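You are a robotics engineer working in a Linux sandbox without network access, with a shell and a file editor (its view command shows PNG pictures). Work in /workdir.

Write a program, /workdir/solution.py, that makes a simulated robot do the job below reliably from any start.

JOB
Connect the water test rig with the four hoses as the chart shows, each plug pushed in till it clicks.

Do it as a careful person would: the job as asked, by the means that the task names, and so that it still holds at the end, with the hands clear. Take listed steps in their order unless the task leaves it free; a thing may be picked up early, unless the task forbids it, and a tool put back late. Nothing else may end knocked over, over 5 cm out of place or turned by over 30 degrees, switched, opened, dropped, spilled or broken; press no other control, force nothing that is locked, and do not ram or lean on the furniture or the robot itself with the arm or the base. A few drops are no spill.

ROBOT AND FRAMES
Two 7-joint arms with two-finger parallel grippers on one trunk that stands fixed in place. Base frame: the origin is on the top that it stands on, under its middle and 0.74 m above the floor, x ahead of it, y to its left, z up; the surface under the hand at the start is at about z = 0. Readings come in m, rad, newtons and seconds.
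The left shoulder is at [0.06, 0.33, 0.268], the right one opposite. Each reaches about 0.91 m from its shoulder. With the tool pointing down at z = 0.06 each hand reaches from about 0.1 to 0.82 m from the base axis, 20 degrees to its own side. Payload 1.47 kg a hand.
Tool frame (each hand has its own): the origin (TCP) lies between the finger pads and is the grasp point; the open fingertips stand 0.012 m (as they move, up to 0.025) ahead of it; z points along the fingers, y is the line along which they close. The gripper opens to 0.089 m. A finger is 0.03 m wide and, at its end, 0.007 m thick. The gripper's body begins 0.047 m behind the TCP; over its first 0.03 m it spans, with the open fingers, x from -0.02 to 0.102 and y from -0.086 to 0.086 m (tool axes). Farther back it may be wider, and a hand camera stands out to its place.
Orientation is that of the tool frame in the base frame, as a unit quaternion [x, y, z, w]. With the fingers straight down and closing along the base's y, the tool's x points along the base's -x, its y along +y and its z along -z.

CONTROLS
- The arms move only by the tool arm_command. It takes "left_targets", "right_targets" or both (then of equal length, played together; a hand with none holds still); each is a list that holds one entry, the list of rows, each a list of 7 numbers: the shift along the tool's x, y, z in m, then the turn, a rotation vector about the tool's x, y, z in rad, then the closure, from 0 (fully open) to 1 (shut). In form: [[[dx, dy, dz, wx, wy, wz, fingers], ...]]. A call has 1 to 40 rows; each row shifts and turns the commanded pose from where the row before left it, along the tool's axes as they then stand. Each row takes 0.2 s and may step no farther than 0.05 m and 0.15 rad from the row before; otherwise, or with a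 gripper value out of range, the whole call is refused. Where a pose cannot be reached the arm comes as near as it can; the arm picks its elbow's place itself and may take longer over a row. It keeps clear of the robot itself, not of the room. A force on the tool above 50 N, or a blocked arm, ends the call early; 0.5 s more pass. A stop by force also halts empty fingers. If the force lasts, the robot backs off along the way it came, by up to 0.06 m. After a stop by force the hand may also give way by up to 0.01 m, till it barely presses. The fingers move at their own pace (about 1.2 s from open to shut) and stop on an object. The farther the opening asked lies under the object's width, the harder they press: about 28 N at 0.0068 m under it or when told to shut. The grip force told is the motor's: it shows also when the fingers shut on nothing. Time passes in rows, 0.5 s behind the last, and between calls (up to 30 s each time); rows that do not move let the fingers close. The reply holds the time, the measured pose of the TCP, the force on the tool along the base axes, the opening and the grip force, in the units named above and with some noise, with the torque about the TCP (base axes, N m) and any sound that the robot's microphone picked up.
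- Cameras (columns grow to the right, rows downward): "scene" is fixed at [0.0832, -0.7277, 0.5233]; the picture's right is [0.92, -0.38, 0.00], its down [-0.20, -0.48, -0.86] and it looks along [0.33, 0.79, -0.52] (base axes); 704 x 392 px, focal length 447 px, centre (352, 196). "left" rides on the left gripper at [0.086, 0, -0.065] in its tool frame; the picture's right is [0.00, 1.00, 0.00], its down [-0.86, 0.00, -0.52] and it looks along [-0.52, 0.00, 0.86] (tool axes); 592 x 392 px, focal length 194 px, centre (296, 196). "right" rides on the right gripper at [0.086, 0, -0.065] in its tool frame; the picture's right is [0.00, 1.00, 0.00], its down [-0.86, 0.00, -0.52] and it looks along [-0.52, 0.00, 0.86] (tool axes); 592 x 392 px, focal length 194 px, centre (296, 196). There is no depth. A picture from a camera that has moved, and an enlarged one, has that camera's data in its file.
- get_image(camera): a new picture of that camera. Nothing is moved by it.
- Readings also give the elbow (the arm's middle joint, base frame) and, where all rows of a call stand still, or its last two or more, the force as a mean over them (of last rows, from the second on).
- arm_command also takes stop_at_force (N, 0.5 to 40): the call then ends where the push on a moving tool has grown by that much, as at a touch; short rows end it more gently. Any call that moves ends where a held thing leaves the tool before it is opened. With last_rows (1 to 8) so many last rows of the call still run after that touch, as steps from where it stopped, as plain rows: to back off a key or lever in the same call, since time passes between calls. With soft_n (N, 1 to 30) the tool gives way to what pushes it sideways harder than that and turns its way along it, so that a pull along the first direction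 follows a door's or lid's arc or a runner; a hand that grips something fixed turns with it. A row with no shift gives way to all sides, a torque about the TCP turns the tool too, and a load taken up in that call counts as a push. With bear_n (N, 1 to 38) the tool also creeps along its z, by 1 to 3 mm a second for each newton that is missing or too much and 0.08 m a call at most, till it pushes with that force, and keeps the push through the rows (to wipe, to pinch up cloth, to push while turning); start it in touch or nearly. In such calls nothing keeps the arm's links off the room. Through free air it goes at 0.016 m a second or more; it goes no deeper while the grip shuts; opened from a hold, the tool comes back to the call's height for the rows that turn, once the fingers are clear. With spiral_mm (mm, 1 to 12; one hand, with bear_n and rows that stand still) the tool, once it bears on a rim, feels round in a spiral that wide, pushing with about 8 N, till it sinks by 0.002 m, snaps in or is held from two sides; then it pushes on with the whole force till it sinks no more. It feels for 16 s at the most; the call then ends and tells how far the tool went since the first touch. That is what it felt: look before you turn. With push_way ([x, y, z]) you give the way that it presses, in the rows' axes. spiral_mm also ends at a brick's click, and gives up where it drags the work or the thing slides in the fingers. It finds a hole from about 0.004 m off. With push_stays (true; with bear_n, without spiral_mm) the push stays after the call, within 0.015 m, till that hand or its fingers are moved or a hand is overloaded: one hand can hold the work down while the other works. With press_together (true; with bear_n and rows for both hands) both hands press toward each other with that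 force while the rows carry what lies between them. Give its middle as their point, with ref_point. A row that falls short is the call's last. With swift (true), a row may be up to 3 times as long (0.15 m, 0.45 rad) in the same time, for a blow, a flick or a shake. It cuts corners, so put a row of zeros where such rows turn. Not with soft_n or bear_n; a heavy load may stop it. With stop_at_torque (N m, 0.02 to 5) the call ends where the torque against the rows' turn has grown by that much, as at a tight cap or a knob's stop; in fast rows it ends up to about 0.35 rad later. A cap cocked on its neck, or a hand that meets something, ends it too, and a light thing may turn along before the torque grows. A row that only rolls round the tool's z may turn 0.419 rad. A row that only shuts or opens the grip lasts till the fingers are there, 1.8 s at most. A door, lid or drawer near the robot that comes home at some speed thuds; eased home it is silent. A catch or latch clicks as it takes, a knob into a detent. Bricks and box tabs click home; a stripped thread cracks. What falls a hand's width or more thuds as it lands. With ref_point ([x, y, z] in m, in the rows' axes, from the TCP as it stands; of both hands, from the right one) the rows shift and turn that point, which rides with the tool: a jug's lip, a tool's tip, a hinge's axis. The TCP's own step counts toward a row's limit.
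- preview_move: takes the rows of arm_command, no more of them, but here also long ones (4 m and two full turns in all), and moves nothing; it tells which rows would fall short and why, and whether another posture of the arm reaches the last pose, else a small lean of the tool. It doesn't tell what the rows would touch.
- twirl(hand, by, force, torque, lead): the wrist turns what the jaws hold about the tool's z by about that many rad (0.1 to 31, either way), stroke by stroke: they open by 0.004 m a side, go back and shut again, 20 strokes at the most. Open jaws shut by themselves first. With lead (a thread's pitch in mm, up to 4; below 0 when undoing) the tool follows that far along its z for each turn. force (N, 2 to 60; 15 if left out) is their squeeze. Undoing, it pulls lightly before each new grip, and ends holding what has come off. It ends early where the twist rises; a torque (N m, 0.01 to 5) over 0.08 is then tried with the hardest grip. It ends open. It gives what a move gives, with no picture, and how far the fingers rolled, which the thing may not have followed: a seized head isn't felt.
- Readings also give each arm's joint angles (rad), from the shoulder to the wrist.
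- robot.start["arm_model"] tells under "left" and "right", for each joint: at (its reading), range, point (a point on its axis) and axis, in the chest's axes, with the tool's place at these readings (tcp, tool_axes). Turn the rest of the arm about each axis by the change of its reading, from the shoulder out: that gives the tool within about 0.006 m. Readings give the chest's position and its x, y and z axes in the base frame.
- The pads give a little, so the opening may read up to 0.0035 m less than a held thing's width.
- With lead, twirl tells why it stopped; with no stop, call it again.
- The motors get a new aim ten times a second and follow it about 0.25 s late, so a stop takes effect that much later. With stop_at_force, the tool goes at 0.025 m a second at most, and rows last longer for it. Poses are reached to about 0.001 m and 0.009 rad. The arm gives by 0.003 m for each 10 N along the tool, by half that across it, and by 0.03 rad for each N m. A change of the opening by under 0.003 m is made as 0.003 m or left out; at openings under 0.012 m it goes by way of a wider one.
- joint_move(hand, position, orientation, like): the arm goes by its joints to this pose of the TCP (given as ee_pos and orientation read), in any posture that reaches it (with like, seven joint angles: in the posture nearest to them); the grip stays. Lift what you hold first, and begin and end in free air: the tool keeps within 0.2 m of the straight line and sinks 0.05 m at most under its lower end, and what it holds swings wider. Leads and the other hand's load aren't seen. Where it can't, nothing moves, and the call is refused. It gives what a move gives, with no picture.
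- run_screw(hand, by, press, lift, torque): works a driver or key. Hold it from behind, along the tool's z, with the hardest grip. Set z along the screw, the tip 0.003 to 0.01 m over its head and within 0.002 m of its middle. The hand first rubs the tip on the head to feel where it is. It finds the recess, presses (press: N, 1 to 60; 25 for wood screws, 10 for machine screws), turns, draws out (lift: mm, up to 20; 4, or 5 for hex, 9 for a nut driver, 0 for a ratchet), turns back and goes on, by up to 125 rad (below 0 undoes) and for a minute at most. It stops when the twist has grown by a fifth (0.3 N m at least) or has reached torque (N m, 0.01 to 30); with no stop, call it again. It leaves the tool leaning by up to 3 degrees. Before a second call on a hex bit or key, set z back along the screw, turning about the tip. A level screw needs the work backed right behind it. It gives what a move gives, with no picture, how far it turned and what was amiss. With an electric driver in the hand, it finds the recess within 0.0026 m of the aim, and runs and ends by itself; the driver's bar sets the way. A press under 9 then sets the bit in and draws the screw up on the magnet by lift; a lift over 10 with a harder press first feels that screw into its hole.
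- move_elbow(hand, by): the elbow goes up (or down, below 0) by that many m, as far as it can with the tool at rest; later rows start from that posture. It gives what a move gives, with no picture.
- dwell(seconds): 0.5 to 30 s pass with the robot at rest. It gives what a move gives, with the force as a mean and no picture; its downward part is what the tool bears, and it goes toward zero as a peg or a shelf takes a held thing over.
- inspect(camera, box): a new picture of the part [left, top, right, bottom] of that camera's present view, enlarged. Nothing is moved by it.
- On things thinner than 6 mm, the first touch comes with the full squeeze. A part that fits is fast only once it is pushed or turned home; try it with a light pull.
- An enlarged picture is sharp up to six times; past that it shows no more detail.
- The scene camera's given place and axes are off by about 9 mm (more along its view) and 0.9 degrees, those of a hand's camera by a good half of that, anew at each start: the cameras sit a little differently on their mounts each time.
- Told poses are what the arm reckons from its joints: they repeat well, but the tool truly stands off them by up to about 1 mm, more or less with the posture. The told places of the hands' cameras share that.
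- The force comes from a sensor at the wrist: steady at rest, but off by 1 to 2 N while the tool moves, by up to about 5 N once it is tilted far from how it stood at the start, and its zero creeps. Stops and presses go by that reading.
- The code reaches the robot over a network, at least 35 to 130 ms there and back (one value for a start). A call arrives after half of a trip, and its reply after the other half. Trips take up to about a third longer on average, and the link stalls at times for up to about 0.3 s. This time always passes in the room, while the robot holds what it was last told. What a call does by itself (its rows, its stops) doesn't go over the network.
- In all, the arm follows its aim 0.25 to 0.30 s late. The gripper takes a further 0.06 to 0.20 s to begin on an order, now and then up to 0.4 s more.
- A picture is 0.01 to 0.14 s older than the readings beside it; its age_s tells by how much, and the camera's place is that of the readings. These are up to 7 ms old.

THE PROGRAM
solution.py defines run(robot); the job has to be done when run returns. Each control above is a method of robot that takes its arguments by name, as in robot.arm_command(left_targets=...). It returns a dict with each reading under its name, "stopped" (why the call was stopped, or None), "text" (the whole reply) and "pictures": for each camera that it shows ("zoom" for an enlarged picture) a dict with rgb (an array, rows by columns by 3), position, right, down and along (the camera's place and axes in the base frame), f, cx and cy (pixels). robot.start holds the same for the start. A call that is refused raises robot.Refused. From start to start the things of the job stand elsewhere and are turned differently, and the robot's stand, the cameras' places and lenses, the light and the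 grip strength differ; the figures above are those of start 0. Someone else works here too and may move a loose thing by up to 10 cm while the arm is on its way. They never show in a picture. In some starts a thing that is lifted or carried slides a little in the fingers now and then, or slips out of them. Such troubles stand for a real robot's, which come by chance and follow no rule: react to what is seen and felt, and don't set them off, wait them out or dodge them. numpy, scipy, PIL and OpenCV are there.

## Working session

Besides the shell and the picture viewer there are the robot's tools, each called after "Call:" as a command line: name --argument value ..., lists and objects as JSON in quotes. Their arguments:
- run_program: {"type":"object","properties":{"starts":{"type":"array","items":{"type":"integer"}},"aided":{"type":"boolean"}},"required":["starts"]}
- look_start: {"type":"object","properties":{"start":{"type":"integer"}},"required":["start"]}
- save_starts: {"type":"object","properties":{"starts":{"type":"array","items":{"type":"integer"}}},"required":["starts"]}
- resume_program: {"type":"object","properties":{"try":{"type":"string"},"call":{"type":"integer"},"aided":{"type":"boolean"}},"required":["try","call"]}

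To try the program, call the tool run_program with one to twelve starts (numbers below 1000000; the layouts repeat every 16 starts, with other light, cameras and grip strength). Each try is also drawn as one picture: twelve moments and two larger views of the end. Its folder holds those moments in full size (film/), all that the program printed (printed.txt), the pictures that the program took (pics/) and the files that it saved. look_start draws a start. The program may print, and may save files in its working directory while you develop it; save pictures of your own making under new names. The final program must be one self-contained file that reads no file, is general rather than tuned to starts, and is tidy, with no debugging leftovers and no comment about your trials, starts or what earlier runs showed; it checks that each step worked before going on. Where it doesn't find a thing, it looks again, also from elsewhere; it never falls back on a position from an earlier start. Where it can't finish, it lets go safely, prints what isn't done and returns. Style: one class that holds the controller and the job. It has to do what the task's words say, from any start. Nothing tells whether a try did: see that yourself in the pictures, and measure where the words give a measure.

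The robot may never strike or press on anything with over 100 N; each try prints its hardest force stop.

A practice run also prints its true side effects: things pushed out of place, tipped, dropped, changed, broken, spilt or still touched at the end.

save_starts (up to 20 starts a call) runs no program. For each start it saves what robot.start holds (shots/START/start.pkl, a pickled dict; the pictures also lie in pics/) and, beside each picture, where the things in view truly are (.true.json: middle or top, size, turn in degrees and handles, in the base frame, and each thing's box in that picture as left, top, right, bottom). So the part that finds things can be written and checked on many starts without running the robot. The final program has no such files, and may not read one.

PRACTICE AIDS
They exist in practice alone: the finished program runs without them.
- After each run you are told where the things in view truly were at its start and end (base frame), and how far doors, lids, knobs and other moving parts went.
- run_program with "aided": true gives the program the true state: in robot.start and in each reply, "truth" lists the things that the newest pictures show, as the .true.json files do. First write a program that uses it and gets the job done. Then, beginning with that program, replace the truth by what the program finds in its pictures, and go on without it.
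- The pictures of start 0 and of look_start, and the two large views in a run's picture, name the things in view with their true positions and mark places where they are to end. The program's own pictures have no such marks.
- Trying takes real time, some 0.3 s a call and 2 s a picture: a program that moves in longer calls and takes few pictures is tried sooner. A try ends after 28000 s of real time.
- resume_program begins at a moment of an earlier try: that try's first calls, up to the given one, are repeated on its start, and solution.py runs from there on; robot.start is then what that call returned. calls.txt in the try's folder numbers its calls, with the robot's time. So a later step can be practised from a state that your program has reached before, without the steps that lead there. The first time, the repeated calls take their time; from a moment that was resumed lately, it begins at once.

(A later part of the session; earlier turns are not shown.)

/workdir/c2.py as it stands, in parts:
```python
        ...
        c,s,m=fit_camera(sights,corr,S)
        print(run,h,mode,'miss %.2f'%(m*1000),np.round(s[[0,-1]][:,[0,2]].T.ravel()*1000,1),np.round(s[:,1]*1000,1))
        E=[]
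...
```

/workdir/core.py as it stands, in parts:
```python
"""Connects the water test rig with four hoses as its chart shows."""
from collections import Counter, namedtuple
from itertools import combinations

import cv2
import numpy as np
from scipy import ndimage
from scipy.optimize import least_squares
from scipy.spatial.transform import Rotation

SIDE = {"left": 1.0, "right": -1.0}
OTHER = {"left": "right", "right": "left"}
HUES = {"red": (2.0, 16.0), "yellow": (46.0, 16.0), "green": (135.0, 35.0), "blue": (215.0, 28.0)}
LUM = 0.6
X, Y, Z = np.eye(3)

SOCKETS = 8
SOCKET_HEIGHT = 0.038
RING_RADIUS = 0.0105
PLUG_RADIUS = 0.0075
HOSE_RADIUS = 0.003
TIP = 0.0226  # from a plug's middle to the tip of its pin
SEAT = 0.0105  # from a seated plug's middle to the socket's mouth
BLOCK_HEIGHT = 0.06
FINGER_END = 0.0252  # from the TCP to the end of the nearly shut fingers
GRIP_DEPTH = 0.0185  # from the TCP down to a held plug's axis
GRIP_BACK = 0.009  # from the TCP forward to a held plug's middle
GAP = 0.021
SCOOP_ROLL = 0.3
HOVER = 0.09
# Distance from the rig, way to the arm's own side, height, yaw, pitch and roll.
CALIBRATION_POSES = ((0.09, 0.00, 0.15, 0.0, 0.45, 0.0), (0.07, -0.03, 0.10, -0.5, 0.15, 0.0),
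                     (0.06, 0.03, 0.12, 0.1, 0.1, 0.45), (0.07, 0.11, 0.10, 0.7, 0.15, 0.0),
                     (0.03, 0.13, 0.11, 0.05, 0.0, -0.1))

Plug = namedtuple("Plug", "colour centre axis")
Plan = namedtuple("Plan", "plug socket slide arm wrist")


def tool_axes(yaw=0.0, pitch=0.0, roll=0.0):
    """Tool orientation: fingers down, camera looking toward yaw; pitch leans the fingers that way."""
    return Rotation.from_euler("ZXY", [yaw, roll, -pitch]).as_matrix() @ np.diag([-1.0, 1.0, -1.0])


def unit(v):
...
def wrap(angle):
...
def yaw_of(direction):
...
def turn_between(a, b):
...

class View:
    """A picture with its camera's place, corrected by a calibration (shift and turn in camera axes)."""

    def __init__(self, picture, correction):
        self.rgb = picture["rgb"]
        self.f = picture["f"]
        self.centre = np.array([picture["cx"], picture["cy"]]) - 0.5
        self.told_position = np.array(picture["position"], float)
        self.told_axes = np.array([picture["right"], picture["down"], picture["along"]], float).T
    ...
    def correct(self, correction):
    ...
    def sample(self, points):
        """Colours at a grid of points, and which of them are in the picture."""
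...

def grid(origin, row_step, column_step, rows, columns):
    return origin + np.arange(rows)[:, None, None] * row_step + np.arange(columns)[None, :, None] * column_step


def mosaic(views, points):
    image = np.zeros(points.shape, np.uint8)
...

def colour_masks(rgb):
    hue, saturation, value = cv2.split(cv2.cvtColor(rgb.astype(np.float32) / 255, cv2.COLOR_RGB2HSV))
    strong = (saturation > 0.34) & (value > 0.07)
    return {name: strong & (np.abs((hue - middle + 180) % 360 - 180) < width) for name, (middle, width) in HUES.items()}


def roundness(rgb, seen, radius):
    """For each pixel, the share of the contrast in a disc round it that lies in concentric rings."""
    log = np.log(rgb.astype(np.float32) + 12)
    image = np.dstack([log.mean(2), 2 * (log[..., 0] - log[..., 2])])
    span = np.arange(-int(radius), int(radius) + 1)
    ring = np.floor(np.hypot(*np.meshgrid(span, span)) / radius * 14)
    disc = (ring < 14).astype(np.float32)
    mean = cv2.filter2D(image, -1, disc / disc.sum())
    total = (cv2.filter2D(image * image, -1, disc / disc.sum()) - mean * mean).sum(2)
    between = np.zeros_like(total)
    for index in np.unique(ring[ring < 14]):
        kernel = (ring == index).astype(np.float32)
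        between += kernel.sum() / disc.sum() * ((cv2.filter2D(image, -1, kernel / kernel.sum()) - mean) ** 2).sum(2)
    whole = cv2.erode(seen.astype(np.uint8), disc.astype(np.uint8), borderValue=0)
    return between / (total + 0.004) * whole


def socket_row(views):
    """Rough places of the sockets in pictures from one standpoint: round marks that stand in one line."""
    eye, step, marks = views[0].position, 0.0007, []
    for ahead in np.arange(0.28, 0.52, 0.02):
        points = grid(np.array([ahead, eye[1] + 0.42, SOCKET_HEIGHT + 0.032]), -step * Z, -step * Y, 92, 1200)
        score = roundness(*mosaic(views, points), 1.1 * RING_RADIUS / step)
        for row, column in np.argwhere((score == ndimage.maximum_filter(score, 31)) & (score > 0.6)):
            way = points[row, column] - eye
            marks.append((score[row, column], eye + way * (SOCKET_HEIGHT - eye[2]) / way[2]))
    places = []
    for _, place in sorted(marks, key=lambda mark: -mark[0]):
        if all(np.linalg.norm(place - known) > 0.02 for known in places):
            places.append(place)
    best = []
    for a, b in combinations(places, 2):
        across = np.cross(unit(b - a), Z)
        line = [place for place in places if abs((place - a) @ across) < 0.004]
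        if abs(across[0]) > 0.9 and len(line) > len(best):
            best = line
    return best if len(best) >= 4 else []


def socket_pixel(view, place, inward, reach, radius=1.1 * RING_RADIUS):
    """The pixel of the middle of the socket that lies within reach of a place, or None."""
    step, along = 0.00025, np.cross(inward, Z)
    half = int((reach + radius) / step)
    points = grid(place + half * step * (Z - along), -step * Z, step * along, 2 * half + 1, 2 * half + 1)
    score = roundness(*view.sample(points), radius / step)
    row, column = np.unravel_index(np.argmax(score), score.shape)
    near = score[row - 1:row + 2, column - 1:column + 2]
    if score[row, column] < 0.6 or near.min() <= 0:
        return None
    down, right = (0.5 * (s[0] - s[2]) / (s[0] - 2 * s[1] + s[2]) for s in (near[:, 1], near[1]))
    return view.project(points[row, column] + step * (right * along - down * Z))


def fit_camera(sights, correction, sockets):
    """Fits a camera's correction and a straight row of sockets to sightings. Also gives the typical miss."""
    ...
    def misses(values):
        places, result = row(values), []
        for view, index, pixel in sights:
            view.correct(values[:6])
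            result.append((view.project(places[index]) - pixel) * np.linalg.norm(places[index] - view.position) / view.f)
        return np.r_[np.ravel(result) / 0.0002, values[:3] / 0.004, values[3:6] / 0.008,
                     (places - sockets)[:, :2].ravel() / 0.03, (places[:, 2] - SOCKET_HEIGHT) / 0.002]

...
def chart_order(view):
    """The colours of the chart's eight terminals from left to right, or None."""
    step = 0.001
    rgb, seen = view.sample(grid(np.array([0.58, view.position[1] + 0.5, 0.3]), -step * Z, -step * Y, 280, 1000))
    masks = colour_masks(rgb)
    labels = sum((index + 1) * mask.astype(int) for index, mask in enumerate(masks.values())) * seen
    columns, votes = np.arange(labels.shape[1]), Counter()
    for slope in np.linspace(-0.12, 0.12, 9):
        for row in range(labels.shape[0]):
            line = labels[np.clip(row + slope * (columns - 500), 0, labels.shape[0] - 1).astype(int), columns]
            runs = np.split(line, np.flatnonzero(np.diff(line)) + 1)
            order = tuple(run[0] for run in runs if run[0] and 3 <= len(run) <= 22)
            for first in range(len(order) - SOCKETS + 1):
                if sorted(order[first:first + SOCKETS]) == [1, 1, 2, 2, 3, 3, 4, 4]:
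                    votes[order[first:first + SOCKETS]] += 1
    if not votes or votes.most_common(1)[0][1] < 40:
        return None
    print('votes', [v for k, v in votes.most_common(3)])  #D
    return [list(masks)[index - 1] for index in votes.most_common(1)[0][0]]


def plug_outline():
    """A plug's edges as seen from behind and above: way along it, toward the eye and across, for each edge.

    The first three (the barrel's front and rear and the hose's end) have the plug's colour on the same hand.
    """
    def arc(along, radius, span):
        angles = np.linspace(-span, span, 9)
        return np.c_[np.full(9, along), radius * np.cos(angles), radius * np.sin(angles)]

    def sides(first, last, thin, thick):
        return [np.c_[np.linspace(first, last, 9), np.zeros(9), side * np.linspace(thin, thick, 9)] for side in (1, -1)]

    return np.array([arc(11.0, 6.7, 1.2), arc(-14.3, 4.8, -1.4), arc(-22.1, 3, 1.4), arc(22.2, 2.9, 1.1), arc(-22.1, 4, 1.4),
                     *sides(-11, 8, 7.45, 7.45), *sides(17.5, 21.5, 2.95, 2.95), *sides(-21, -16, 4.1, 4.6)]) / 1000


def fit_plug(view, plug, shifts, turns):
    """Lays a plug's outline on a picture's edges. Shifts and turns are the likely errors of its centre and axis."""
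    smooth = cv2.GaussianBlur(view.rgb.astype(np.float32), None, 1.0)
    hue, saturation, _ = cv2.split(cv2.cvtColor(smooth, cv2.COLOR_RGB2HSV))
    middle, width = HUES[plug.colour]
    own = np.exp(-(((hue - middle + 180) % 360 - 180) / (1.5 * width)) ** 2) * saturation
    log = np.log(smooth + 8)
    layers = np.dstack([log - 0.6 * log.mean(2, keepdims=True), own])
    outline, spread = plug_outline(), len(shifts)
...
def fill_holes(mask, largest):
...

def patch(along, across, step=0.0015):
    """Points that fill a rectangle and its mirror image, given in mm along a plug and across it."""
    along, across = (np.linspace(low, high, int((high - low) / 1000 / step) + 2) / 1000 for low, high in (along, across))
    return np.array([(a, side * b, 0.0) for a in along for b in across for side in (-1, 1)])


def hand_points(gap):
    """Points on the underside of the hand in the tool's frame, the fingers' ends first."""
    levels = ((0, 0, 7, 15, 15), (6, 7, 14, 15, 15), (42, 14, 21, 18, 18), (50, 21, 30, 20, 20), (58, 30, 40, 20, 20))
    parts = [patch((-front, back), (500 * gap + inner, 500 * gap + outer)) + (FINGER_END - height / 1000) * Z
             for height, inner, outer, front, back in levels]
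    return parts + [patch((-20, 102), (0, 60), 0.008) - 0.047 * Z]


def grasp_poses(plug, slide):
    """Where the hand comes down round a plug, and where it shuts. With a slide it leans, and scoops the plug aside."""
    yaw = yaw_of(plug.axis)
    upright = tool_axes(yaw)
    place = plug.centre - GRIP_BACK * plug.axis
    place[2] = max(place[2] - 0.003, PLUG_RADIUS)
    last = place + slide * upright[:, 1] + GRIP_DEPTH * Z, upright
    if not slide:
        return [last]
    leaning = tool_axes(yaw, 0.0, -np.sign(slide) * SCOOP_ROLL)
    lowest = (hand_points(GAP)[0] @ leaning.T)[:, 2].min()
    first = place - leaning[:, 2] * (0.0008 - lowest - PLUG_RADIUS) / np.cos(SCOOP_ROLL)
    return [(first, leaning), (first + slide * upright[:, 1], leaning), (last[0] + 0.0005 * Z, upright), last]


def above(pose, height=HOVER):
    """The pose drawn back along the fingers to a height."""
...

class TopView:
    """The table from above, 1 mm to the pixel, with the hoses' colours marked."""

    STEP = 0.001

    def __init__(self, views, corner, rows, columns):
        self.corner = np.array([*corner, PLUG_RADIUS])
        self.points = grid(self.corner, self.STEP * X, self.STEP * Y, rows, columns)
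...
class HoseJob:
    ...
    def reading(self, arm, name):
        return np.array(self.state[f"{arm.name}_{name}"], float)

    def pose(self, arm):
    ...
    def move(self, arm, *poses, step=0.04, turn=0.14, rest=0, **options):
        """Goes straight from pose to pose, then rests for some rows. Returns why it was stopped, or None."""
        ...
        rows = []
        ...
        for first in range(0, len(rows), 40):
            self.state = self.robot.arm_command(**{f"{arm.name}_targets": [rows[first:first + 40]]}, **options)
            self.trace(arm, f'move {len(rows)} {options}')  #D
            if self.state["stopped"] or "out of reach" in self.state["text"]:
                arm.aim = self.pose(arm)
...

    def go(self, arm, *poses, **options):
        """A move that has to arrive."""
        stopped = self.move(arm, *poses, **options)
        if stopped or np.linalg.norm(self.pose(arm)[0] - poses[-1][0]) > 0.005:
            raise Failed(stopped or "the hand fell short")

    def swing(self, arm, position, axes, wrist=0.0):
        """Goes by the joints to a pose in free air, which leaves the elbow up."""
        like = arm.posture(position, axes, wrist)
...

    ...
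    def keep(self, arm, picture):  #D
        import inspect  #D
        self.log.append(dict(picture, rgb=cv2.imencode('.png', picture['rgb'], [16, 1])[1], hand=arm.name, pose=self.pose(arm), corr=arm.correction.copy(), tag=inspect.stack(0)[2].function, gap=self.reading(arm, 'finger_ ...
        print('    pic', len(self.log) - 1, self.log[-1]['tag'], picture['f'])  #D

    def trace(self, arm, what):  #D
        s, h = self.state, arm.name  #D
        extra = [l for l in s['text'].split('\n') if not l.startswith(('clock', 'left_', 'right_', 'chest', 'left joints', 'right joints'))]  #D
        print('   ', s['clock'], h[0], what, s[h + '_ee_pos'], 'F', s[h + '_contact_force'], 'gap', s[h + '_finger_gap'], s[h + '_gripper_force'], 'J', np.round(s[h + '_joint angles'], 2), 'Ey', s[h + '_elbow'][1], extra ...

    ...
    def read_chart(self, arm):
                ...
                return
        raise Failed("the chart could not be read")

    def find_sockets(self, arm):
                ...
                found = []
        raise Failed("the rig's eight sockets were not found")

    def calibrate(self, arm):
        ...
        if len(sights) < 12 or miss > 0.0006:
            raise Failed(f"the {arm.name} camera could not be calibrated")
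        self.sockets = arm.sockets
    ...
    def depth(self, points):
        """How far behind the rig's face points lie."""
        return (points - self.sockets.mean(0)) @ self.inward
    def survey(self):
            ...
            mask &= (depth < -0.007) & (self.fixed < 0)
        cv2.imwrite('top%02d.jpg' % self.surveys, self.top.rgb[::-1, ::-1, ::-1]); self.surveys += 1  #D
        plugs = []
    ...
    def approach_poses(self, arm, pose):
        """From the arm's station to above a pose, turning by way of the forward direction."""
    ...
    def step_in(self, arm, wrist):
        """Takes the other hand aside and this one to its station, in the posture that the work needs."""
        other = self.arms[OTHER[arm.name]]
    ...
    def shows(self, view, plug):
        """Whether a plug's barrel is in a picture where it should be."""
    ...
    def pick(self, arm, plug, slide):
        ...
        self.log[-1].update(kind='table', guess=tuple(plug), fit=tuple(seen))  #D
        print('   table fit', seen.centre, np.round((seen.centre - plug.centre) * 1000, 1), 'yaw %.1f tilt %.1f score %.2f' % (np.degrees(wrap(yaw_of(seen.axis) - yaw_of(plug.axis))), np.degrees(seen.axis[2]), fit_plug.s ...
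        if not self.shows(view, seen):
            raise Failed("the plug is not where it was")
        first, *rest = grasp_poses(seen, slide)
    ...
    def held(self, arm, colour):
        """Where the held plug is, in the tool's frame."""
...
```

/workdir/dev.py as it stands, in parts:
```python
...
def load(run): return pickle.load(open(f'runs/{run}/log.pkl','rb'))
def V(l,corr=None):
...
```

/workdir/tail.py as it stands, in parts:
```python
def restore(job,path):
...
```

```bash
cd /workdir && grep -n -E "^ *[0-9]+" runs/014_start0/calls.txt | awk '$0 ~ /(14[89]|15[0-5])\.[0-9]/' | cut -c1-140 | head -20; python3 - <<'E'
from dev import *
for run in ('014_start0','014_start7'):
    L=load(run); S={}
    for l in L:
        for t in l['truth'] or []:
            if 'hose' not in t['name'] or 'chart' in t['name']: S.setdefault(t['name'],set()).add(tuple(t.get('centre',t.get('top'))))
    print({k:len(v) for k,v in S.items()})
    print([ (k,v) for k,v in S.items() if 'rig' in k])
E
```

```text
162:162 148.7 s arm_command
163:163 148.8 s get_image
164:164 148.8 s inspect
165:165 150.5 s arm_command
166:166 150.5 s get_image
167:167 150.6 s inspect
168:168 150.8 s get_image
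169:169 150.9 s inspect
170:170 152.4 s arm_command
171:171 154.9 s arm_command
172:172 154.9 s get_image
173:173 155.0 s inspect
174:174 155.8 s arm_command
{'hose chart': 1, 'blue button': 1, 'display module': 1, 'panel key rack': 1, 'red button': 1, 'buzzer': 1}
[]
{'hose chart': 1, 'blue button': 1, 'display module': 1, 'red button': 1, 'panel key rack': 1, 'buzzer': 1}
[]
```

```bash
cd /workdir && cat > t2.py <<'E'
def test(job,robot):
    restore(job,'/workdir/runs/014_start0/job.pkl')
    arm=job.arms['left']; axes=tool_axes(0)
    r=robot.inspect(camera='left',box=[200,100,400,230]); print([k for k in r], r['text'][:300])
    base=np.array([0.3447,0.102,0.0565])
    for dy,dz in ((0,0),(0,-1.5),(0,1.5),(2,0),(-2,-2),(0,3),(0,-3.5)):
        p=base+np.array([0,dy,dz])/1000
        job.move(arm,(p,axes),step=.004,rest=1)
        print('TRY',dy,dz)
        job.move(arm,rest=2,bear_n=8,spiral_mm=5,push_way=[-1,0,0])
        arm.aim=job.pose(arm)
        q=arm.aim[0].copy(); q[0]=base[0]
        job.move(arm,(q,arm.aim[1]),step=.003)
        if 'snap' in job.state['text']: break
    job.held(arm,'yellow')
    job.move(arm,(base+[0,0.001,-0.0015],axes),step=.004,rest=1)
    print('FULL')
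    job.move(arm,rest=2,bear_n=24,spiral_mm=5,push_way=[-1,0,0])
    job.held(arm,'yellow')
E
cat core.py t2.py tail.py > solution.py
```

```text
(no output)
```

Call:
resume_program --try "014_start0" --call 170 --aided true

```text
start 0: the program ran to its end; ended at 214 s after 28 calls; force stops 0; side effects: hr yellow hose a is still touched; picture: runs/015_start0/film.png
truly, at the start (base frame, m): blue hose middle [0.28, 0.11, 0.004]; blue hose plug middle [0.279, 0.334, 0.008], turned -175.0 degrees; blue hose plug middle [0.255, -0.113, 0.008], turned -9.0 degrees; green hose middle [0.174, -0.066, 0.004]; green hose plug middle [0.174, 0.158, 0.008], turned -179.0 degrees; green hose plug middle [0.173, -0.291, 0.008], turned 179.0 degrees; yellow hose middle [0.31, -0.027, 0.004]; yellow hose plug middle [0.323, 0.197, 0.008], turned 180.0 degrees; yellow hose plug middle [0.295, -0.251, 0.008], turned 10.0 degrees; red hose middle [0.239, -0.05, 0.004]; red hose plug middle [0.241, 0.175, 0.008], turned -8.0 degrees; red hose plug middle [0.238, -0.275, 0.008], turned 13.0 degrees; hose chart middle [0.6, -0.044, 0.133], turned -85.0 degrees
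truly, at the end (base frame, m): blue hose middle [0.27, 0.11, 0.004]; blue hose plug middle [0.28, 0.334, 0.008], turned -2.0 degrees; blue hose plug middle [0.254, -0.113, 0.008], turned 176.0 degrees; green hose middle [0.174, -0.066, 0.004]; green hose plug middle [0.174, 0.158, 0.008], turned -179.0 degrees; green hose plug middle [0.173, -0.291, 0.008], turned 179.0 degrees; yellow hose middle [0.272, -0.044, 0.025]; yellow hose plug middle [0.365, 0.102, 0.038], turned 85.0 degrees; yellow hose plug middle [0.365, -0.188, 0.038], turned 128.0 degrees; red hose middle [0.239, -0.05, 0.004]; red hose plug middle [0.241, 0.175, 0.008], turned -10.0 degrees; red hose plug middle [0.238, -0.275, 0.008], turned 20.0 degrees; hose chart middle [0.6, -0.044, 0.133], turned -85.0 degrees; display module middle [0.307, -0.397, 0.015], turned -90.0 degrees; blue button middle [0.243, -0.37, 0.019], turned -90.0 degrees; red button middle [0.243, -0.415, 0.019], turned -90.0 degrees
```

```bash
cd /workdir && sed -e 's/J \[[^]]*\] Ey [-0-9.]*//' -e "s/{'bear_n': \([0-9]*\).*\]}/SP\1/" runs/015_start0/trace.txt | grep -v -e pic -e 'move [0-9] {}' | cut -c1-520
```

```text
TRY 0 0
    162.6 l move 2 SP8 [0.355, 0.1018, 0.0574] F [-1.6, 0.2, 0.0] gap 0.0143 28.1  ['the left tool went since the first touch: [0.0045, -0.0001, 0.0011]', 'stopped in row 2 (left hand): it sank and bears again, or is held from two sides; the commanded pose is now the measured one']
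TRY 0 -1.5
    168.4 l move 2 SP8 [0.3543, 0.1022, 0.0566] F [-0.9, 0.2, 0.0] gap 0.0143 28.4  ['the left tool went since the first touch: [0.0061, 0.0003, 0.0017]', 'stopped in row 2 (left hand): it sank and bears again, or is held from two sides; the commanded pose is now the measured one']
TRY 0 1.5
    179.8 l move 2 SP8 [0.3551, 0.1017, 0.0573] F [-1.7, -0.5, 0.1] gap 0.0143 27.9  ['the left tool went since the first touch: [0.0047, -0.0004, 0.0007]', 'stopped in row 2 (left hand): it sank and bears again, or is held from two sides; the commanded pose is now the measured one']
TRY 2 0
    185.1 l move 2 SP8 [0.3543, 0.1022, 0.0567] F [-1.0, 0.3, 0.3] gap 0.0143 27.3  ['the left tool went since the first touch: [0.0051, 0.0002, 0.0004]', 'stopped in row 2 (left hand): it sank and bears again, or is held from two sides; the commanded pose is now the measured one']
TRY -2 -2
    192.8 l move 2 SP8 [0.354, 0.1021, 0.0568] F [-0.9, 0.4, 0.2] gap 0.0143 28.1  ['the left tool went since the first touch: [0.0063, 0.0023, 0.0022]', 'stopped in row 2 (left hand): it sank and bears again, or is held from two sides; the commanded pose is now the measured one']
TRY 0 3
    199.5 l move 2 SP8 [0.3544, 0.1018, 0.0573] F [-0.9, -0.4, 0.4] gap 0.0143 27.8  ['the left tool went since the first touch: [0.0071, -0.0002, -0.002]', 'stopped in row 2 (left hand): it sank and bears again, or is held from two sides; the commanded pose is now the measured one']
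TRY 0 -3.5
    207.7 l move 2 SP8 [0.3538, 0.1013, 0.0566] F [-0.7, -0.2, -0.1] gap 0.0143 27.8  ['the left tool went since the first touch: [0.0064, -0.0006, 0.004]', 'stopped in row 2 (left hand): it sank and bears again, or is held from two sides; the commanded pose is now the measured one']
   hand fit [-10.6  -0.9  21.7] tilt -5.7 score 0.63 [(array([-6.4,  0. , 18.3]), 89)]
FULL
    214.2 l move 2 SP24 [0.3602, 0.1022, 0.057] F [-1.2, 0.0, 0.1] gap 0.0143 27.3  ['the left tool went since the first touch: [0.0104, -0.0001, 0.0007]', 'heard: snap', 'stopped in row 2 (left hand): it sank and bears again, or is held from two sides; the commanded pose is now the measured one']
   hand fit [-5. -1. 19.] tilt 1.4 score 0.64 [(array([-5.6, -0.3, 18.8]), 89)]
```

```bash
cd /workdir && head -c 700 runs/015_start0/trace.txt; echo; cat > f4.py <<'E'
from dev import *
import core
H=[]
for run in ('014_start0','014_start7'):
    L=load(run); H+=[(run,l) for l in L if l.get('kind')=='hand' and l['gap']>.013 and .04<l['pose'][0][2]<.07]
o=plug_outline()
for sc in (1,0.975,0.96):
    core.plug_outline=lambda:o*sc; E={}; S=[]
    for run,l in H:
        v=V(l); p,R=l['pose']; back,ac,down=R.T
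        g=Plug(*l['guess']); off=v.told_position-(p+R@[.086,0,-.065]); g=g._replace(centre=g.centre+off)
        f=fit_plug(v,g,np.array([.003*back,.0015*down,.0007*ac]),np.array([.06*down,.01*ac]))
        t=min((t for t in l['truth'] if 'plug' in t['name']),key=lambda t:np.linalg.norm(t['centre']-f.centre))
        e=((f.centre-off-t['centre'])@R)*1000; tilt=np.degrees(f.axis@down)
        E.setdefault((run,l['hand']),[]).append([(e[2]-e[0])/1.414,e[1],(e[0]+e[2])/1.414,tilt-(90-t['tilt'])*np.sign((90-t['tilt'])*tilt+1e-9)])
        across = unit(np.cross(f.axis, v.position - f.centre))
        c,_=v.sample(f.centre + patch((-8, 8), (0, 5.5))[None] @ np.array([f.axis, across, Z])); S.append(colour_masks(c)[f.colour].mean())
    print(sc,*[np.round(np.median(e,0),1) for e in E.values()])
    A=np.vstack([np.array(e)-np.median(e,0) for e in E.values()])
    print('   ',len(A),np.round(A.std(0),2),np.round(abs(A).max(0),1),np.round(np.sort(S)[:5],2))
E
python3 f4.py
```

```text
['stopped', 'text', '2.96 times; it has an f, cx and cy of its own', 'truth', 'pictures'] 2.96 times; it has an f, cx and cy of its own
    153.6 l move 2 {} [0.3448, 0.1009, 0.0564] F [-0.4, 0.3, -0.2] gap 0.0143 27.7 J [ 0.95 -0.01 -0.27  2.63 -0.01  0.52 -2.46] Ey 0.299 
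TRY 0 0
    162.6 l move 2 {'bear_n': 8, 'spiral_mm': 5, 'push_way': [-1, 0, 0]} [0.355, 0.1018, 0.0574] F [-1.6, 0.2, 0.0] gap 0.0143 28.1 J [ 0.93  0.04 -0.27  2.56  0.02  0.59 -2.52] Ey 0.2892 ['the left tool went since the first touch: [0.0045, -0.0001, 0.0011]', 'stopped in row 2 (left hand): it sank and bears again, or is held from two sides; the commanded pose is now the measured one']
    164.0 l move 4 {} [0.3451
1 [ 4.6  0.1 -0.9 -0.7] [ 3.9 -0.6 -0.8 -2.9] [ 5.4  0.8 -1.1 -2.3] [ 2.9  0.3 -1.2 -2.8]
    24 [2.57 0.4  0.59 1.47] [11.   1.1  1.2  3.2] [0.04 0.23 0.24 0.26 0.41]
0.975 [ 2.2  0.1 -0.6 -2. ] [ 1.7 -0.6 -0.7 -3.7] [ 3.   0.8 -1.1 -2.8] [ 1.8  0.2 -1.1 -3.3]
    24 [2.28 0.4  0.54 2.52] [10.3  1.2  1.3  7.3] [0.07 0.24 0.25 0.31 0.37]
0.96 [ 0.5  0.1 -0.5 -2.2] [ 1.1 -0.6 -0.9 -4.1] [ 1.6  0.8 -1.  -3.1] [ 0.3  0.2 -1.  -3.5]
    24 [2.05 0.39 0.57 2.75] [9.1 1.1 1.3 7.2] [0.08 0.23 0.28 0.32 0.38]
```

```bash
cd /workdir && cat > f4.py <<'E'
from dev import *
import core
H=[]
for run in ('014_start0','014_start7'):
    L=load(run); H+=[(run,l) for l in L if l.get('kind')=='hand' and l['gap']>.013 and .04<l['pose'][0][2]]
H=[h for i,h in enumerate(H) if h[1]['pose'][0][2]<.07 or i%3==1]
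o=plug_outline()
for sa,sr,al in ((1,.95,.002),(1,.95,.0007),(1.01,.92,.002),(1,.97,.0007)):
    core.plug_outline=lambda:o*[sa,sr,sr]; E={}; S=[]
    for run,l in H:
        v=V(l); p,R=l['pose']; back,ac,down=R.T
        g=Plug(*l['guess']); off=v.told_position-(p+R@[.086,0,-.065]); g=g._replace(centre=g.centre+off)
        ray=unit(g.centre-v.position)
        f=fit_plug(v,g,np.array([.003*np.cross(ray,ac),al*ray,.0007*ac]),np.array([.06*down,.01*ac]))
        t=min((t for t in l['truth'] if 'plug' in t['name']),key=lambda t:np.linalg.norm(t['centre']-f.centre))
        if abs(t['tilt']-90)>2: continue
        e=((f.centre-off-t['centre'])@R)*1000; tilt=np.degrees(f.axis@down)
        et=(f.centre+TIP*f.axis-off-t['centre']+TIP*back)*1000; rt=unit(f.centre+TIP*f.axis-v.position)
        E.setdefault((run,l['hand']),[]).append([(e[2]-e[0])/1.414,e[1],(e[0]+e[2])/1.414,tilt,et@np.cross(ac,rt)]); S.append(fit_plug.score)
    print(sa,sr,al,*[np.round(np.median(e,0),1) for e in E.values()])
    A=np.vstack([np.array(e)-np.median(e,0) for e in E.values()])
    print('   ',len(A),np.round(A.std(0),2),np.round(abs(A).max(0),1),np.mean(S).round(3))
E
python3 f4.py
```

```text
1 0.95 0.002 [ 0.9 -0.1 -0.6 -0.5 -0.5] [ 1.  -0.5 -0.5 -1.7 -0.9] [ 1.9  0.5 -1.2 -1.1 -1.3] [-0.8  0.3 -0.8 -1.1 -1.3]
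    36 [1.17 0.4  0.57 1.98 1.06] [ 4.4  0.8  1.6 10.2  5.3] 0.749
1 0.95 0.0007 [ 1.8 -0.1 -0.7 -0.9 -0.6] [ 0.  -0.5 -0.3 -1.2 -0.7] [ 1.8  0.5 -1.2 -1.  -1.2] [-0.7  0.3 -0.7 -1.1 -1.2]
    36 [1.57 0.4  0.56 1.9  1.04] [6.3 0.8 1.5 9.4 5.2] 0.747
1.01 0.92 0.002 [-1.3 -0.  -0.4  0.8 -0.4] [-1.2 -0.5 -0.5 -0.3 -0.7] [-0.   0.5 -0.8  0.2 -0.9] [-2.7  0.3 -0.6  0.2 -1.1]
    36 [0.76 0.4  0.49 1.1  0.63] [1.6 0.8 1.2 2.7 1.4] 0.749
1 0.97 0.0007 [ 2.5 -0.1 -0.7 -1.1 -0.5] [ 0.7 -0.5 -0.3 -1.5 -0.6] [ 2.3  0.5 -1.2 -1.2 -1.2] [-0.2  0.3 -0.7 -1.2 -1.1]
    36 [1.77 0.4  0.56 1.83 1.05] [7.2 0.8 1.5 9.  5.3] 0.739
```

```bash
cd /workdir && cp core.py core_old.py && python3 - <<'E'
old=open('core_old.py').read()
def part(a,b): return old[old.index(a):old.index(b)]
head='''"""Connects the water test rig with four hoses as its chart shows."""
from collections import Counter, namedtuple
from itertools import combinations, product
from types import SimpleNamespace

import cv2
import numpy as np
from scipy import ndimage, sparse
from scipy.optimize import least_squares
from scipy.sparse.csgraph import dijkstra
from scipy.spatial import cKDTree
from scipy.spatial.transform import Rotation

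X, Y, Z = np.eye(3)
HUES = {"red": (2.0, 16.0), "yellow": (46.0, 16.0), "green": (135.0, 35.0), "blue": (215.0, 28.0)}

SOCKETS = 8
SOCKET_HEIGHT = 0.038
RING_RADIUS = 0.0115
MOUTH_RADIUS = 0.0062
BLOCK_HEIGHT = 0.06
PLUG_RADIUS = 0.0075
HOSE_RADIUS = 0.003
TIP = 0.0226  # from a plug's middle to the tip of its pin
SEAT = 0.0105  # from a seated plug's middle to the socket's mouth

FULL_GAP = 0.0888
GAP = 0.021  # the opening with which the fingers come down round a plug
FINGER_END = 0.0252  # from the TCP to the end of the nearly shut fingers
GRIP_DEPTH = 0.0185  # from the TCP down to a held plug's axis
GRIP_BACK = 0.010  # from the TCP forward to a held plug's middle
SCOOP_ROLL = 0.3
HOVER = 0.09
SLIDES = (0.0, 0.02, -0.02, 0.035, -0.035, 0.05, -0.05)
WRISTS = (0.0, 0.4, -2.35, -2.6, -2.1)
# Distance from the rig, way to the arm's own side, height, yaw, pitch and roll.
CALIBRATION_POSES = ((0.09, 0.00, 0.15, 0.0, 0.45, 0.0), (0.07, -0.03, 0.10, -0.5, 0.15, 0.0),
                     (0.06, 0.03, 0.12, 0.1, 0.1, 0.45), (0.07, 0.11, 0.10, 0.7, 0.15, 0.0),
                     (0.03, 0.13, 0.11, 0.05, 0.0, -0.1))
# The points that the map of the table shows, 1 mm to the pixel.
TABLE = np.dstack([*np.mgrid[-80:520, -600:600] / 1000, np.full((600, 1200), PLUG_RADIUS)])

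View = namedtuple("View", "rgb f centre position axes")
Plug = namedtuple("Plug", "colour centre axis")
# With a pull, the hose is gripped where the plug should lie, and drawn back by that much.
Plan = namedtuple("Plan", "plug socket pull slide arm wrist")


# ---- geometry and cameras

'''
geo=part('def tool_axes','class View')
views='''def grid(origin, row_step, column_step, rows, columns):
    return origin + np.arange(rows)[:, None, None] * row_step + np.arange(columns)[None, :, None] * column_step


'''+part('def patch','def hand_points')+'''def view_of(picture):
    axes = np.array([picture["right"], picture["down"], picture["along"]], float).T
    centre = np.array([picture["cx"], picture["cy"]]) - 0.5
    return View(picture["rgb"], picture["f"], centre, np.array(picture["position"], float), axes)


def corrected(view, correction):
    """The view with its camera shifted and turned, both in the camera's axes."""
    return view._replace(position=view.position + view.axes @ correction[:3],
                         axes=view.axes @ Rotation.from_rotvec(correction[3:]).as_matrix())


def project(view, points):
    local = (np.asarray(points) - view.position) @ view.axes
    return view.centre + view.f * local[..., :2] / np.maximum(local[..., 2:], 1e-4)


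def in_view(view, points):
    pixels = project(view, points)
    return np.all((pixels >= 0) & (pixels <= np.array(view.rgb.shape[1::-1]) - 1), axis=-1)


def mosaic(views, points):
    """The colours at a grid of points, from the last view that shows each, and which points are shown."""
    image = np.zeros(points.shape, np.uint8)
    seen = np.zeros(points.shape[:2], bool)
    for view in views:
        inside = in_view(view, points)
        image[inside] = cv2.remap(view.rgb, project(view, points).astype(np.float32), None, cv2.INTER_LINEAR)[inside]
        seen |= inside
    return image, seen


'''+part('def colour_masks','def roundness')
rig='# ---- seeing the rig\n\n'+part('def roundness','def plug_outline')
for a,b in (('1.1 * RING_RADIUS / step','RING_RADIUS / step'),
 ('def socket_pixel(view, place, inward, reach, radius=1.1 * RING_RADIUS):\n    """The pixel of the middle of the socket that lies within reach of a place, or None."""','def socket_near(view, place, inward, reach, radius):\n    """Where on the rig\'s face a picture shows the middle of a socket, within reach of a place, or None."""'),
 ('roundness(*view.sample(points), radius','roundness(*mosaic([view], points), radius'),
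 ('return view.project(points[row, column] + step * (right * along - down * Z))','return points[row, column] + step * (right * along - down * Z)'),
 ('            view.correct(values[:6])\n            result.append((view.project(places[index]) - pixel) * np.linalg.norm(places[index] - view.position) / view.f)','            scale = np.linalg.norm(places[index] - view.position) / view.f\n            result.append(scale * (project(corrected(view, values[:6]), places[index]) - pixel))'),
 ('view.sample(grid(np.array([0.58, view.position[1] + 0.5, 0.3]), -step * Z, -step * Y, 280, 1000))','mosaic([view], grid(np.array([0.58, view.position[1] + 0.5, 0.3]), -0.001 * Z, -0.001 * Y, 280, 1000))'),
 ('    step = 0.001\n    rgb, seen','    rgb, seen')):
    assert a in rig,a; rig=rig.replace(a,b)
plug='# ---- seeing plugs and hoses\n\n'+part('def plug_outline','def patch')
a=plug.index('    return np.array([arc(11.0'); b=plug.index('def fit_plug')
plug=plug[:a]+'''    return np.array([arc(11.1, 6.25, 1.2), arc(-14.45, 4.45, -1.4), arc(-22.3, 2.8, 1.4), arc(22.4, 2.7, 1.1),
                     arc(-22.3, 3.7, 1.4), *sides(-11, 8, 6.95, 6.95), *sides(17.7, 21.7, 2.75, 2.75),
                     *sides(-21.2, -16.2, 3.8, 4.3)]) / 1000


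'''+plug[b:]
plug=plug.replace('view.project(','project(view, ').replace('LUM','0.6')
plug+='''def barrel_share(view, plug):
    """How much of a plug's barrel has the plug's colour in a picture."""
    across = unit(np.cross(plug.axis, view.position - plug.centre))
    colours, _ = mosaic([view], plug.centre + patch((-8, 8), (0, 5.5))[None] @ np.array([plug.axis, across, Z]))
    return colour_masks(colours)[plug.colour].mean()


def table_map(groups):
    """The table from above. Each group of views has one standpoint; the nearest one is used for each point."""
    image, nearest = np.zeros(TABLE.shape, np.uint8), np.full(TABLE.shape[:2], np.inf)
    for views in groups:
        rgb, seen = mosaic(views, TABLE)
        distance = np.where(seen, np.linalg.norm(TABLE - views[0].position, axis=-1), np.inf)
        image[distance < nearest] = rgb[distance < nearest]
        nearest = np.minimum(nearest, distance)
    return image


def at(image, points):
    """What a map of the table holds under some points."""
    cells = np.clip(np.round((points - TABLE[0, 0])[..., :2] * 1000), 0, np.array(image.shape) - 1).astype(int)
    return image[cells[..., 0], cells[..., 1]]


def brass_mask(rgb):
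    """Where there is brass, or wood."""
    hue, saturation, _ = cv2.split(cv2.cvtColor(rgb.astype(np.float32), cv2.COLOR_RGB2HSV))
    return ndimage.binary_closing((np.abs(hue - 40) < 22) & (saturation > 0.3), np.ones((3, 3)))


def likeness(own, brass, centres, yaws):
    """How much the map looks like a plug at these places: barrel, free flanks, steel ferrule, hose and brass pin."""
    turns = Rotation.from_euler("z", yaws[:, None]).as_matrix()
    parts = ((own, True, (-11, 8), (0, 5.5), 4), (own, False, (-10, 8), (10.5, 12), 1),
             (own, False, (-24, -19), (5.5, 7), 1), (own | brass, False, (16, 21), (5.5, 7), 1),
             (own, False, (-20, -18), (0, 2), 1), (own, True, (-33, -26), (0, 1.5), 1),
             (brass, True, (15, 21), (0, 1.5), 1), (own, False, (28, 36), (0, 1.5), 0.5))
    total = 0.0
    for mask, wanted, along, across, weight in parts:
        points = centres[:, None, None] + patch(along, across, 0.003) @ turns.transpose(0, 2, 1)
        total = total + weight * (at(mask, points) == wanted).mean(-1)
    return total / sum(part[-1] for part in parts)


def find_plugs(colour, own, brass):
    """The plugs in the map of one colour, the surest first."""
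    solid = cv2.morphologyEx(own.astype(np.uint8), cv2.MORPH_CLOSE, np.ones((3, 3)))
    depth = cv2.GaussianBlur(cv2.distanceTransform(solid, cv2.DIST_L2, 5), None, 1.0)
    yaws, found = np.arange(-np.pi, np.pi, 0.06), []
    for cell in np.argwhere((depth == ndimage.maximum_filter(depth, 15)) & (depth > 4.5) & (depth < 12)):
        centres = grid(TABLE[tuple(cell)] - 0.009 * (X + Y), 0.0015 * X, 0.0015 * Y, 13, 13).reshape(-1, 3)
        centres = centres[at(depth, centres) > 3]
        scores = likeness(own, brass, centres, yaws)
        places, turns = np.nonzero(scores > scores.max() - 0.01)
        axis = unit(np.array([np.cos(yaws[turns]).mean(), np.sin(yaws[turns]).mean(), 0.0]))
        found.append((scores.max(), Plug(colour, centres[places].mean(0), axis)))
    plugs = []
    for score, plug in sorted(found, key=lambda entry: -entry[0]):
        if score > 0.87 and all(np.linalg.norm(plug.centre - other.centre) > 0.013 for other in plugs):
            plugs.append(plug)
            print('   plug', colour, '%.2f' % score, np.round(plug.centre[:2] * 1000), round(np.degrees(yaw_of(plug.axis))))  #D
    return plugs


def trace_hose(own, others, ends):
    """A hose's middle line from end to end, a point to the centimetre. Up to two of its ends may be given."""
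    inner = ndimage.distance_transform_edt(own)
    pieces, _ = ndimage.label(own)
    size = np.bincount(pieces.ravel(), own.ravel())[pieces][::2, ::2].ravel()
    points = TABLE[::2, ::2].reshape(-1, 3)
    tree = cKDTree(points)
    pairs = tree.query_pairs(0.003, output_type="ndarray")
    lengths = np.linalg.norm(points[pairs[:, 0]] - points[pairs[:, 1]], axis=1)
    gaps = np.where(own, 1e-6, np.where(ndimage.binary_dilation(others, iterations=2), 2.0, 12.0))

    def ways(toll, start):
        weights = lengths * toll[::2, ::2].ravel()[pairs].mean(1)
        graph = sparse.csr_matrix((weights, tuple(pairs.T)), shape=(len(points), len(points)))
        return dijkstra(graph, directed=False, indices=start, return_predecessors=True)

    def far_end(start):
        return np.argmax(np.where(size > 90, ways(1 + gaps, start)[0] - 1.3 * ways(gaps, start)[0], -np.inf))

    ends = [tree.query(end)[1] for end in ends] or [far_end(np.argmax(size))]
    path = [ends[1] if len(ends) > 1 else far_end(ends[0])]
    before = ways(gaps + 2 / (1 + inner), ends[0])[1]
    while path[-1] != ends[0]:
        path.append(before[path[-1]])
    line = ndimage.gaussian_filter1d(points[path[::-1]], 2.0, axis=0, mode="nearest")
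    way = np.r_[0.0, np.cumsum(np.linalg.norm(np.diff(line, axis=0), axis=1))]
    return np.array([np.interp(np.linspace(0, way[-1], int(way[-1] / 0.01) + 2), way, axis) for axis in line.T]).T


'''
hand='# ---- hands and arms\n\n'+part('def hand_points','class TopView')
hand=hand.replace('place[2] - 0.003','place[2] - 0.004')
hand+='''def approach_poses(arm, pose):
    """From the arm's station to above a pose, turning by way of the forward direction."""
    position, axes = above(pose)
    half = (yaw_of(-axes[:, 0]) + yaw_of(-arm.station[1][:, 0])) / 2
    return [((arm.station[0] + position) / 2, tool_axes(half)), (position, axes)]


def pull_poses(pose, pull):
    """From a grasp of a hose a little up, back along the hose, and down."""
    position, axes = pose
    goal = position + pull * axes[:, 0]
    return [(position + 0.01 * Z, axes), (goal + 0.01 * Z, axes), (goal + 0.004 * Z, axes)]


def arm_of(name, start):
    """An arm's joints, its hand's camera (in the tool's frame), and the station from which it works."""
    model, chest, side = start["arm_model"][name], np.array(start["chest position"]), 1.0 if name == "left" else -1.0
    view, axes = view_of(start["pictures"][name]), Rotation.from_quat(start[f"{name}_orientation"]).as_matrix()
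    return SimpleNamespace(
        name=name, side=side, zero=np.array(model["at"]), limits=np.array(model["range"]),
        points=np.array(model["point"]) + chest, directions=unit(np.array(model["axis"])),
        tcp=np.array(model["tcp"]) + chest, tool=np.array(model["tool_axes"]).T,
        camera=view._replace(position=(view.position - start[f"{name}_ee_pos"]) @ axes, axes=axes.T @ view.axes),
        correction=np.zeros(6), station=(np.array([0.19, side * 0.11, 0.12]), tool_axes(side * 0.6)), closure=0.0)


def way_left(arm, joints, position, axes):
    """At some joint angles: what is left of the way to a pose, how the joints move the tool, and the elbow's place."""
    turned, shift, points, directions = np.eye(3), np.zeros(3), [], []
    turns = Rotation.from_rotvec(arm.directions * (joints - arm.zero)[:, None]).as_matrix()
    for point, direction, turn in zip(arm.points, arm.directions, turns):
        points.append(turned @ point + shift)
        directions.append(turned @ direction)
        shift, turned = shift + turned @ (point - turn @ point), turned @ turn
    tcp, tool = turned @ arm.tcp + shift, turned @ arm.tool
    jacobian = np.hstack([np.cross(directions, tcp - points), directions]).T
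    return np.r_[position - tcp, tool @ turn_between(tool, axes)], jacobian, points[3]


def posture(arm, position, axes, wrist):
    """Joint angles for a pose, with the elbow up and the forearm's roll (wrist) given."""
    bearing = yaw_of(position - arm.points[0])
    lead = arm.side * (yaw_of(-axes[:, 0]) - bearing)
    if abs(wrist) < np.pi / 2:
        joints = np.array([-arm.side * bearing, 0.0, 0.0, 2.4, 0.0, 0.8, lead - np.pi])
    else:
        joints = np.array([-arm.side * bearing - 1.6, -0.8, 1.3, 2.7, wrist, -1.0, lead - 1.1])
    for _ in range(40):
        error, jacobian, _ = way_left(arm, joints, position, axes)
        error, jacobian = np.r_[error, wrist - joints[4]], np.vstack([jacobian, np.eye(7)[4]])
        if np.abs(error).max() < 5e-4:
            break
        step = np.linalg.solve(jacobian.T @ jacobian + 1e-5 * np.eye(7), jacobian.T @ error)
        joints = joints + step * min(1.0, 0.4 / np.abs(step).max())
    return np.r_[joints[:6], wrap(joints[6])]


def reaches(arm, wrist, poses):
    """Whether an arm can go from its station through some poses, its joints in range and its elbow up and tucked in."""
    places = np.array([position for position, _ in poses])
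    if np.linalg.norm((places - arm.points[0])[:, :2], axis=1).min() < 0.152 or (arm.side * places[:, 1]).min() < -0.18:
        return False
    joints, poses = posture(arm, *arm.station, wrist), [arm.station] + approach_poses(arm, poses[0]) + poses
    for (start, axes), (goal, goal_axes) in zip(poses, poses[1:]):
        rotation = turn_between(axes, goal_axes)
        count = int(max(np.linalg.norm(goal - start) / 0.015, np.linalg.norm(rotation) / 0.15)) + 1
        for share in np.arange(1, count + 1) / count:
            error, jacobian, elbow = way_left(arm, joints, start + share * (goal - start),
                                              axes @ Rotation.from_rotvec(share * rotation).as_matrix())
            joints = joints + jacobian.T @ np.linalg.solve(jacobian @ jacobian.T + 1e-6 * np.eye(6), error)
            room = np.minimum(joints - arm.limits[:, 0], arm.limits[:, 1] - joints)
            if room.min() < 0.03 or joints[3] < 0.8 or arm.side * elbow[1] > 0.47 or elbow[2] < 0.33:
                return False
    return True


'''
open('lib.py','w').write(head+geo+views+rig+plug+hand)
E
cat > job.py <<'E'
class HoseJob:
    """The robot's controller and the job. A step that does not work raises a RuntimeError."""

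    def __init__(self, robot):
        self.robot = robot
        self.state = robot.start
        self.arms = [arm_of(name, robot.start) for name in ("left", "right")]
        self.chart = None  # the colour for each socket, from left to right
        self.sockets = None
        self.inward = X
        self.done = set()
        self.tried = []
        self.fixed = None  # map of the heights of what must not be touched
        self.masks, self.plugs, self.lines = {}, {}, {}
        self.log = []; self.surveys = 0; self.calls = 0  #D

    # ---- controller

    def reading(self, arm, name):
        return np.array(self.state[f"{arm.name}_{name}"], float)

    def pose(self, arm):
        return self.reading(arm, "ee_pos"), Rotation.from_quat(self.reading(arm, "orientation")).as_matrix()

    def move(self, arm, *poses, step=0.04, turn=0.14, rest=0, **options):
        """Goes straight from pose to pose, then rests for some rows. Returns why it did not get there, or None."""
        position, axes = self.pose(arm)
        rows = []
        for goal, goal_axes in poses:
            shift, rotation = goal - position, turn_between(axes, goal_axes)
            count = int(max(np.linalg.norm(shift) / step, np.linalg.norm(rotation) / turn)) + 1
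            for _ in range(count):
                rows.append(np.r_[axes.T @ shift / count, rotation / count, arm.closure].tolist())
                axes = axes @ Rotation.from_rotvec(rotation / count).as_matrix()
            position = goal
        rows += [[0.0] * 6 + [arm.closure]] * rest
        for first in range(0, len(rows), 40):
            self.state = self.robot.arm_command(**{f"{arm.name}_targets": [rows[first:first + 40]]}, **options)
            self.trace(arm, f'move {len(rows)} {list(options.values())[:1]} err {np.round((self.pose(arm)[0] - position) * 1000, 1)}')  #D
            if self.state["stopped"] or "out of reach" in self.state["text"]:
                return self.state["stopped"] or "the hand fell short"
        return None

    def go(self, arm, *poses, **options):
        """A move that has to arrive."""
        stopped = self.move(arm, *poses, **options)
        if stopped or np.linalg.norm(self.pose(arm)[0] - poses[-1][0]) > 0.008:
            raise RuntimeError(stopped or "the hand fell short")

    def swing(self, arm, position, axes, wrist=0.0):
        """Goes by the joints to a pose in free air, which leaves the elbow up."""
        try:
            self.state = self.robot.joint_move(hand=arm.name, position=position.tolist(),
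                                               orientation=Rotation.from_matrix(axes).as_quat().tolist(),
                                               like=posture(arm, position, axes, wrist).tolist())
            self.trace(arm, 'swing')  #D
        except self.robot.Refused as refusal:
            print('REFUSED', refusal)  #D
            if wrist:
                raise RuntimeError("the wrist could not be turned over") from refusal
            self.go(arm, (position, axes))

    def open_to(self, arm, gap):
        closure = 1 - gap / FULL_GAP
        if closure != arm.closure:
            arm.closure = closure
            self.move(arm, rest=1)

    def park(self, arm):
        self.swing(arm, np.array([0.30, arm.side * 0.31, 0.26]), tool_axes(arm.side * 0.5, -0.5))

    def frame(self, arm):
        """Where a hand's camera now stands and looks. No picture is taken."""
        position, axes = self.pose(arm)
        view = arm.camera._replace(position=position + axes @ arm.camera.position, axes=axes @ arm.camera.axes)
        return corrected(view, arm.correction)

    def picture(self, arm, point, times):
        """An enlarged picture round a point, without the camera's correction."""
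        whole = np.array(arm.camera.rgb.shape[1::-1])
        size = np.ceil(whole / times)
        corner = np.clip(np.round(project(self.frame(arm), point) - size / 2), 0, whole - size)
        reply = self.robot.inspect(camera=arm.name, box=[int(value) for value in (*corner, *(corner + size))])
        view = view_of(reply["pictures"]["zoom"])
        self.keep(arm, view._replace(position=self.pose(arm)[0] + view.axes @ arm.camera.axes.T @ arm.camera.position), reply)  #D
        return view._replace(position=self.pose(arm)[0] + view.axes @ arm.camera.axes.T @ arm.camera.position)

    def look(self, arm, point, times):
        return corrected(self.picture(arm, point, times), arm.correction)

    def keep(self, arm, view, reply):  #D
        import inspect  #D
        tag = [f.function for f in inspect.stack(0)[1:6] if f.function not in ('look', 'picture', '<listcomp>')][0]  #D
        self.log.append(dict(view=tuple(view._replace(rgb=cv2.imencode('.png', view.rgb, [16, 1])[1])), hand=arm.name, pose=self.pose(arm), corr=arm.correction.copy(), tag=tag, gap=self.reading(arm, 'finger_gap'), truth=reply.get('truth'), done=set(self.done), survey=self.surveys))  #D
        self.calls += 1; print('    pic', len(self.log) - 1, tag)  #D
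#D
    def trace(self, arm, what):  #D
        s, h = self.state, arm.name; self.calls += 1  #D
        extra = [l for l in s['text'].split('\n') if not l.startswith(('clock', 'left_', 'right_', 'chest', 'left joints', 'right joints'))]  #D
        print('   ', self.calls, s['clock'], h[0], what, s[h + '_ee_pos'], 'F', s[h + '_contact_force'], 'gap', s[h + '_finger_gap'], 'J', np.round(s[h + '_joint angles'], 2), 'Ey', s[h + '_elbow'][1], extra or '')  #D
#D
    # ---- the rig and its chart

    def read_chart(self, arm):
        for y, times in ((0.0, 1.5), (0.1, 1.5), (-0.1, 1.5), (0.05, 1.1), (-0.05, 2.0)):
            self.move(arm, (np.array([0.30, y, 0.33]), tool_axes(0, 0.55)), rest=1)
            frame = self.frame(arm)
            self.chart = chart_order(self.look(arm, frame.position + frame.axes[:, 2], times))
            if self.chart:
                return
        raise RuntimeError("the chart could not be read")

    def find_sockets(self, arm):
        found = []
        for y, z in ((0.08, 0.17), (-0.06, 0.17), (0.15, 0.19), (-0.13, 0.19), (0.0, 0.15), (0.12, 0.15), (-0.1, 0.15)):
            self.move(arm, (np.array([0.26, y, z]), tool_axes(0, 0.45)), rest=1)
            for place in socket_row([self.look(arm, [0.37, y + side, SOCKET_HEIGHT], 2.6) for side in (0.4, 0.0, -0.4)]):
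                if all(np.linalg.norm(place - known) > 0.025 for known in found):
                    found.append(place)
            if len(found) == SOCKETS:
                self.sockets = np.array(sorted(found, key=lambda place: -place[1]))
                return
            if len(found) > SOCKETS:
                found = []
        raise RuntimeError("the rig's eight sockets were not found")

    def calibrate(self, arm):
        """Finds how a hand's camera sits, and just where the sockets are, from several standpoints."""
        front, middle, sights = self.sockets[:, 0].mean(), np.clip(self.sockets[:, 1].mean(), -0.05, 0.05), []
        for number, (rise, (back, y, z, yaw, pitch, roll)) in enumerate(product((0.0, 0.02), CALIBRATION_POSES)):
            position = np.array([front - back, middle + arm.side * y, z + rise])
            axes = tool_axes(arm.side * yaw, pitch, arm.side * roll)
            if number == 0:
                self.swing(arm, position + 0.04 * Z, axes)
            self.move(arm, (position, axes), rest=2)
            frame = self.frame(arm)
            facing = unit(self.sockets - frame.position) @ self.inward > 0.42
            for index in np.flatnonzero(in_view(frame, self.sockets) & facing):
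                picture = self.picture(arm, self.sockets[index], 5)
                view, reach = corrected(picture, arm.correction), 0.028 if number < 2 else 0.012
                place = socket_near(view, self.sockets[index], self.inward, reach, RING_RADIUS)
                if place is not None:
                    sights.append((picture, index, project(view, place)))
            arm.correction, self.sockets, miss = fit_camera(sights, arm.correction, self.sockets)
            if number + 1 >= len(CALIBRATION_POSES) and len(sights) >= 16 and miss < 0.0006:
                self.inward = unit(np.cross(self.sockets[0] - self.sockets[-1], Z))
                print(arm.name, 'sights', len(sights), 'miss %.2f' % (miss * 1000), np.round(self.sockets[[0, -1]].ravel() * 1000, 1))  #D
                return
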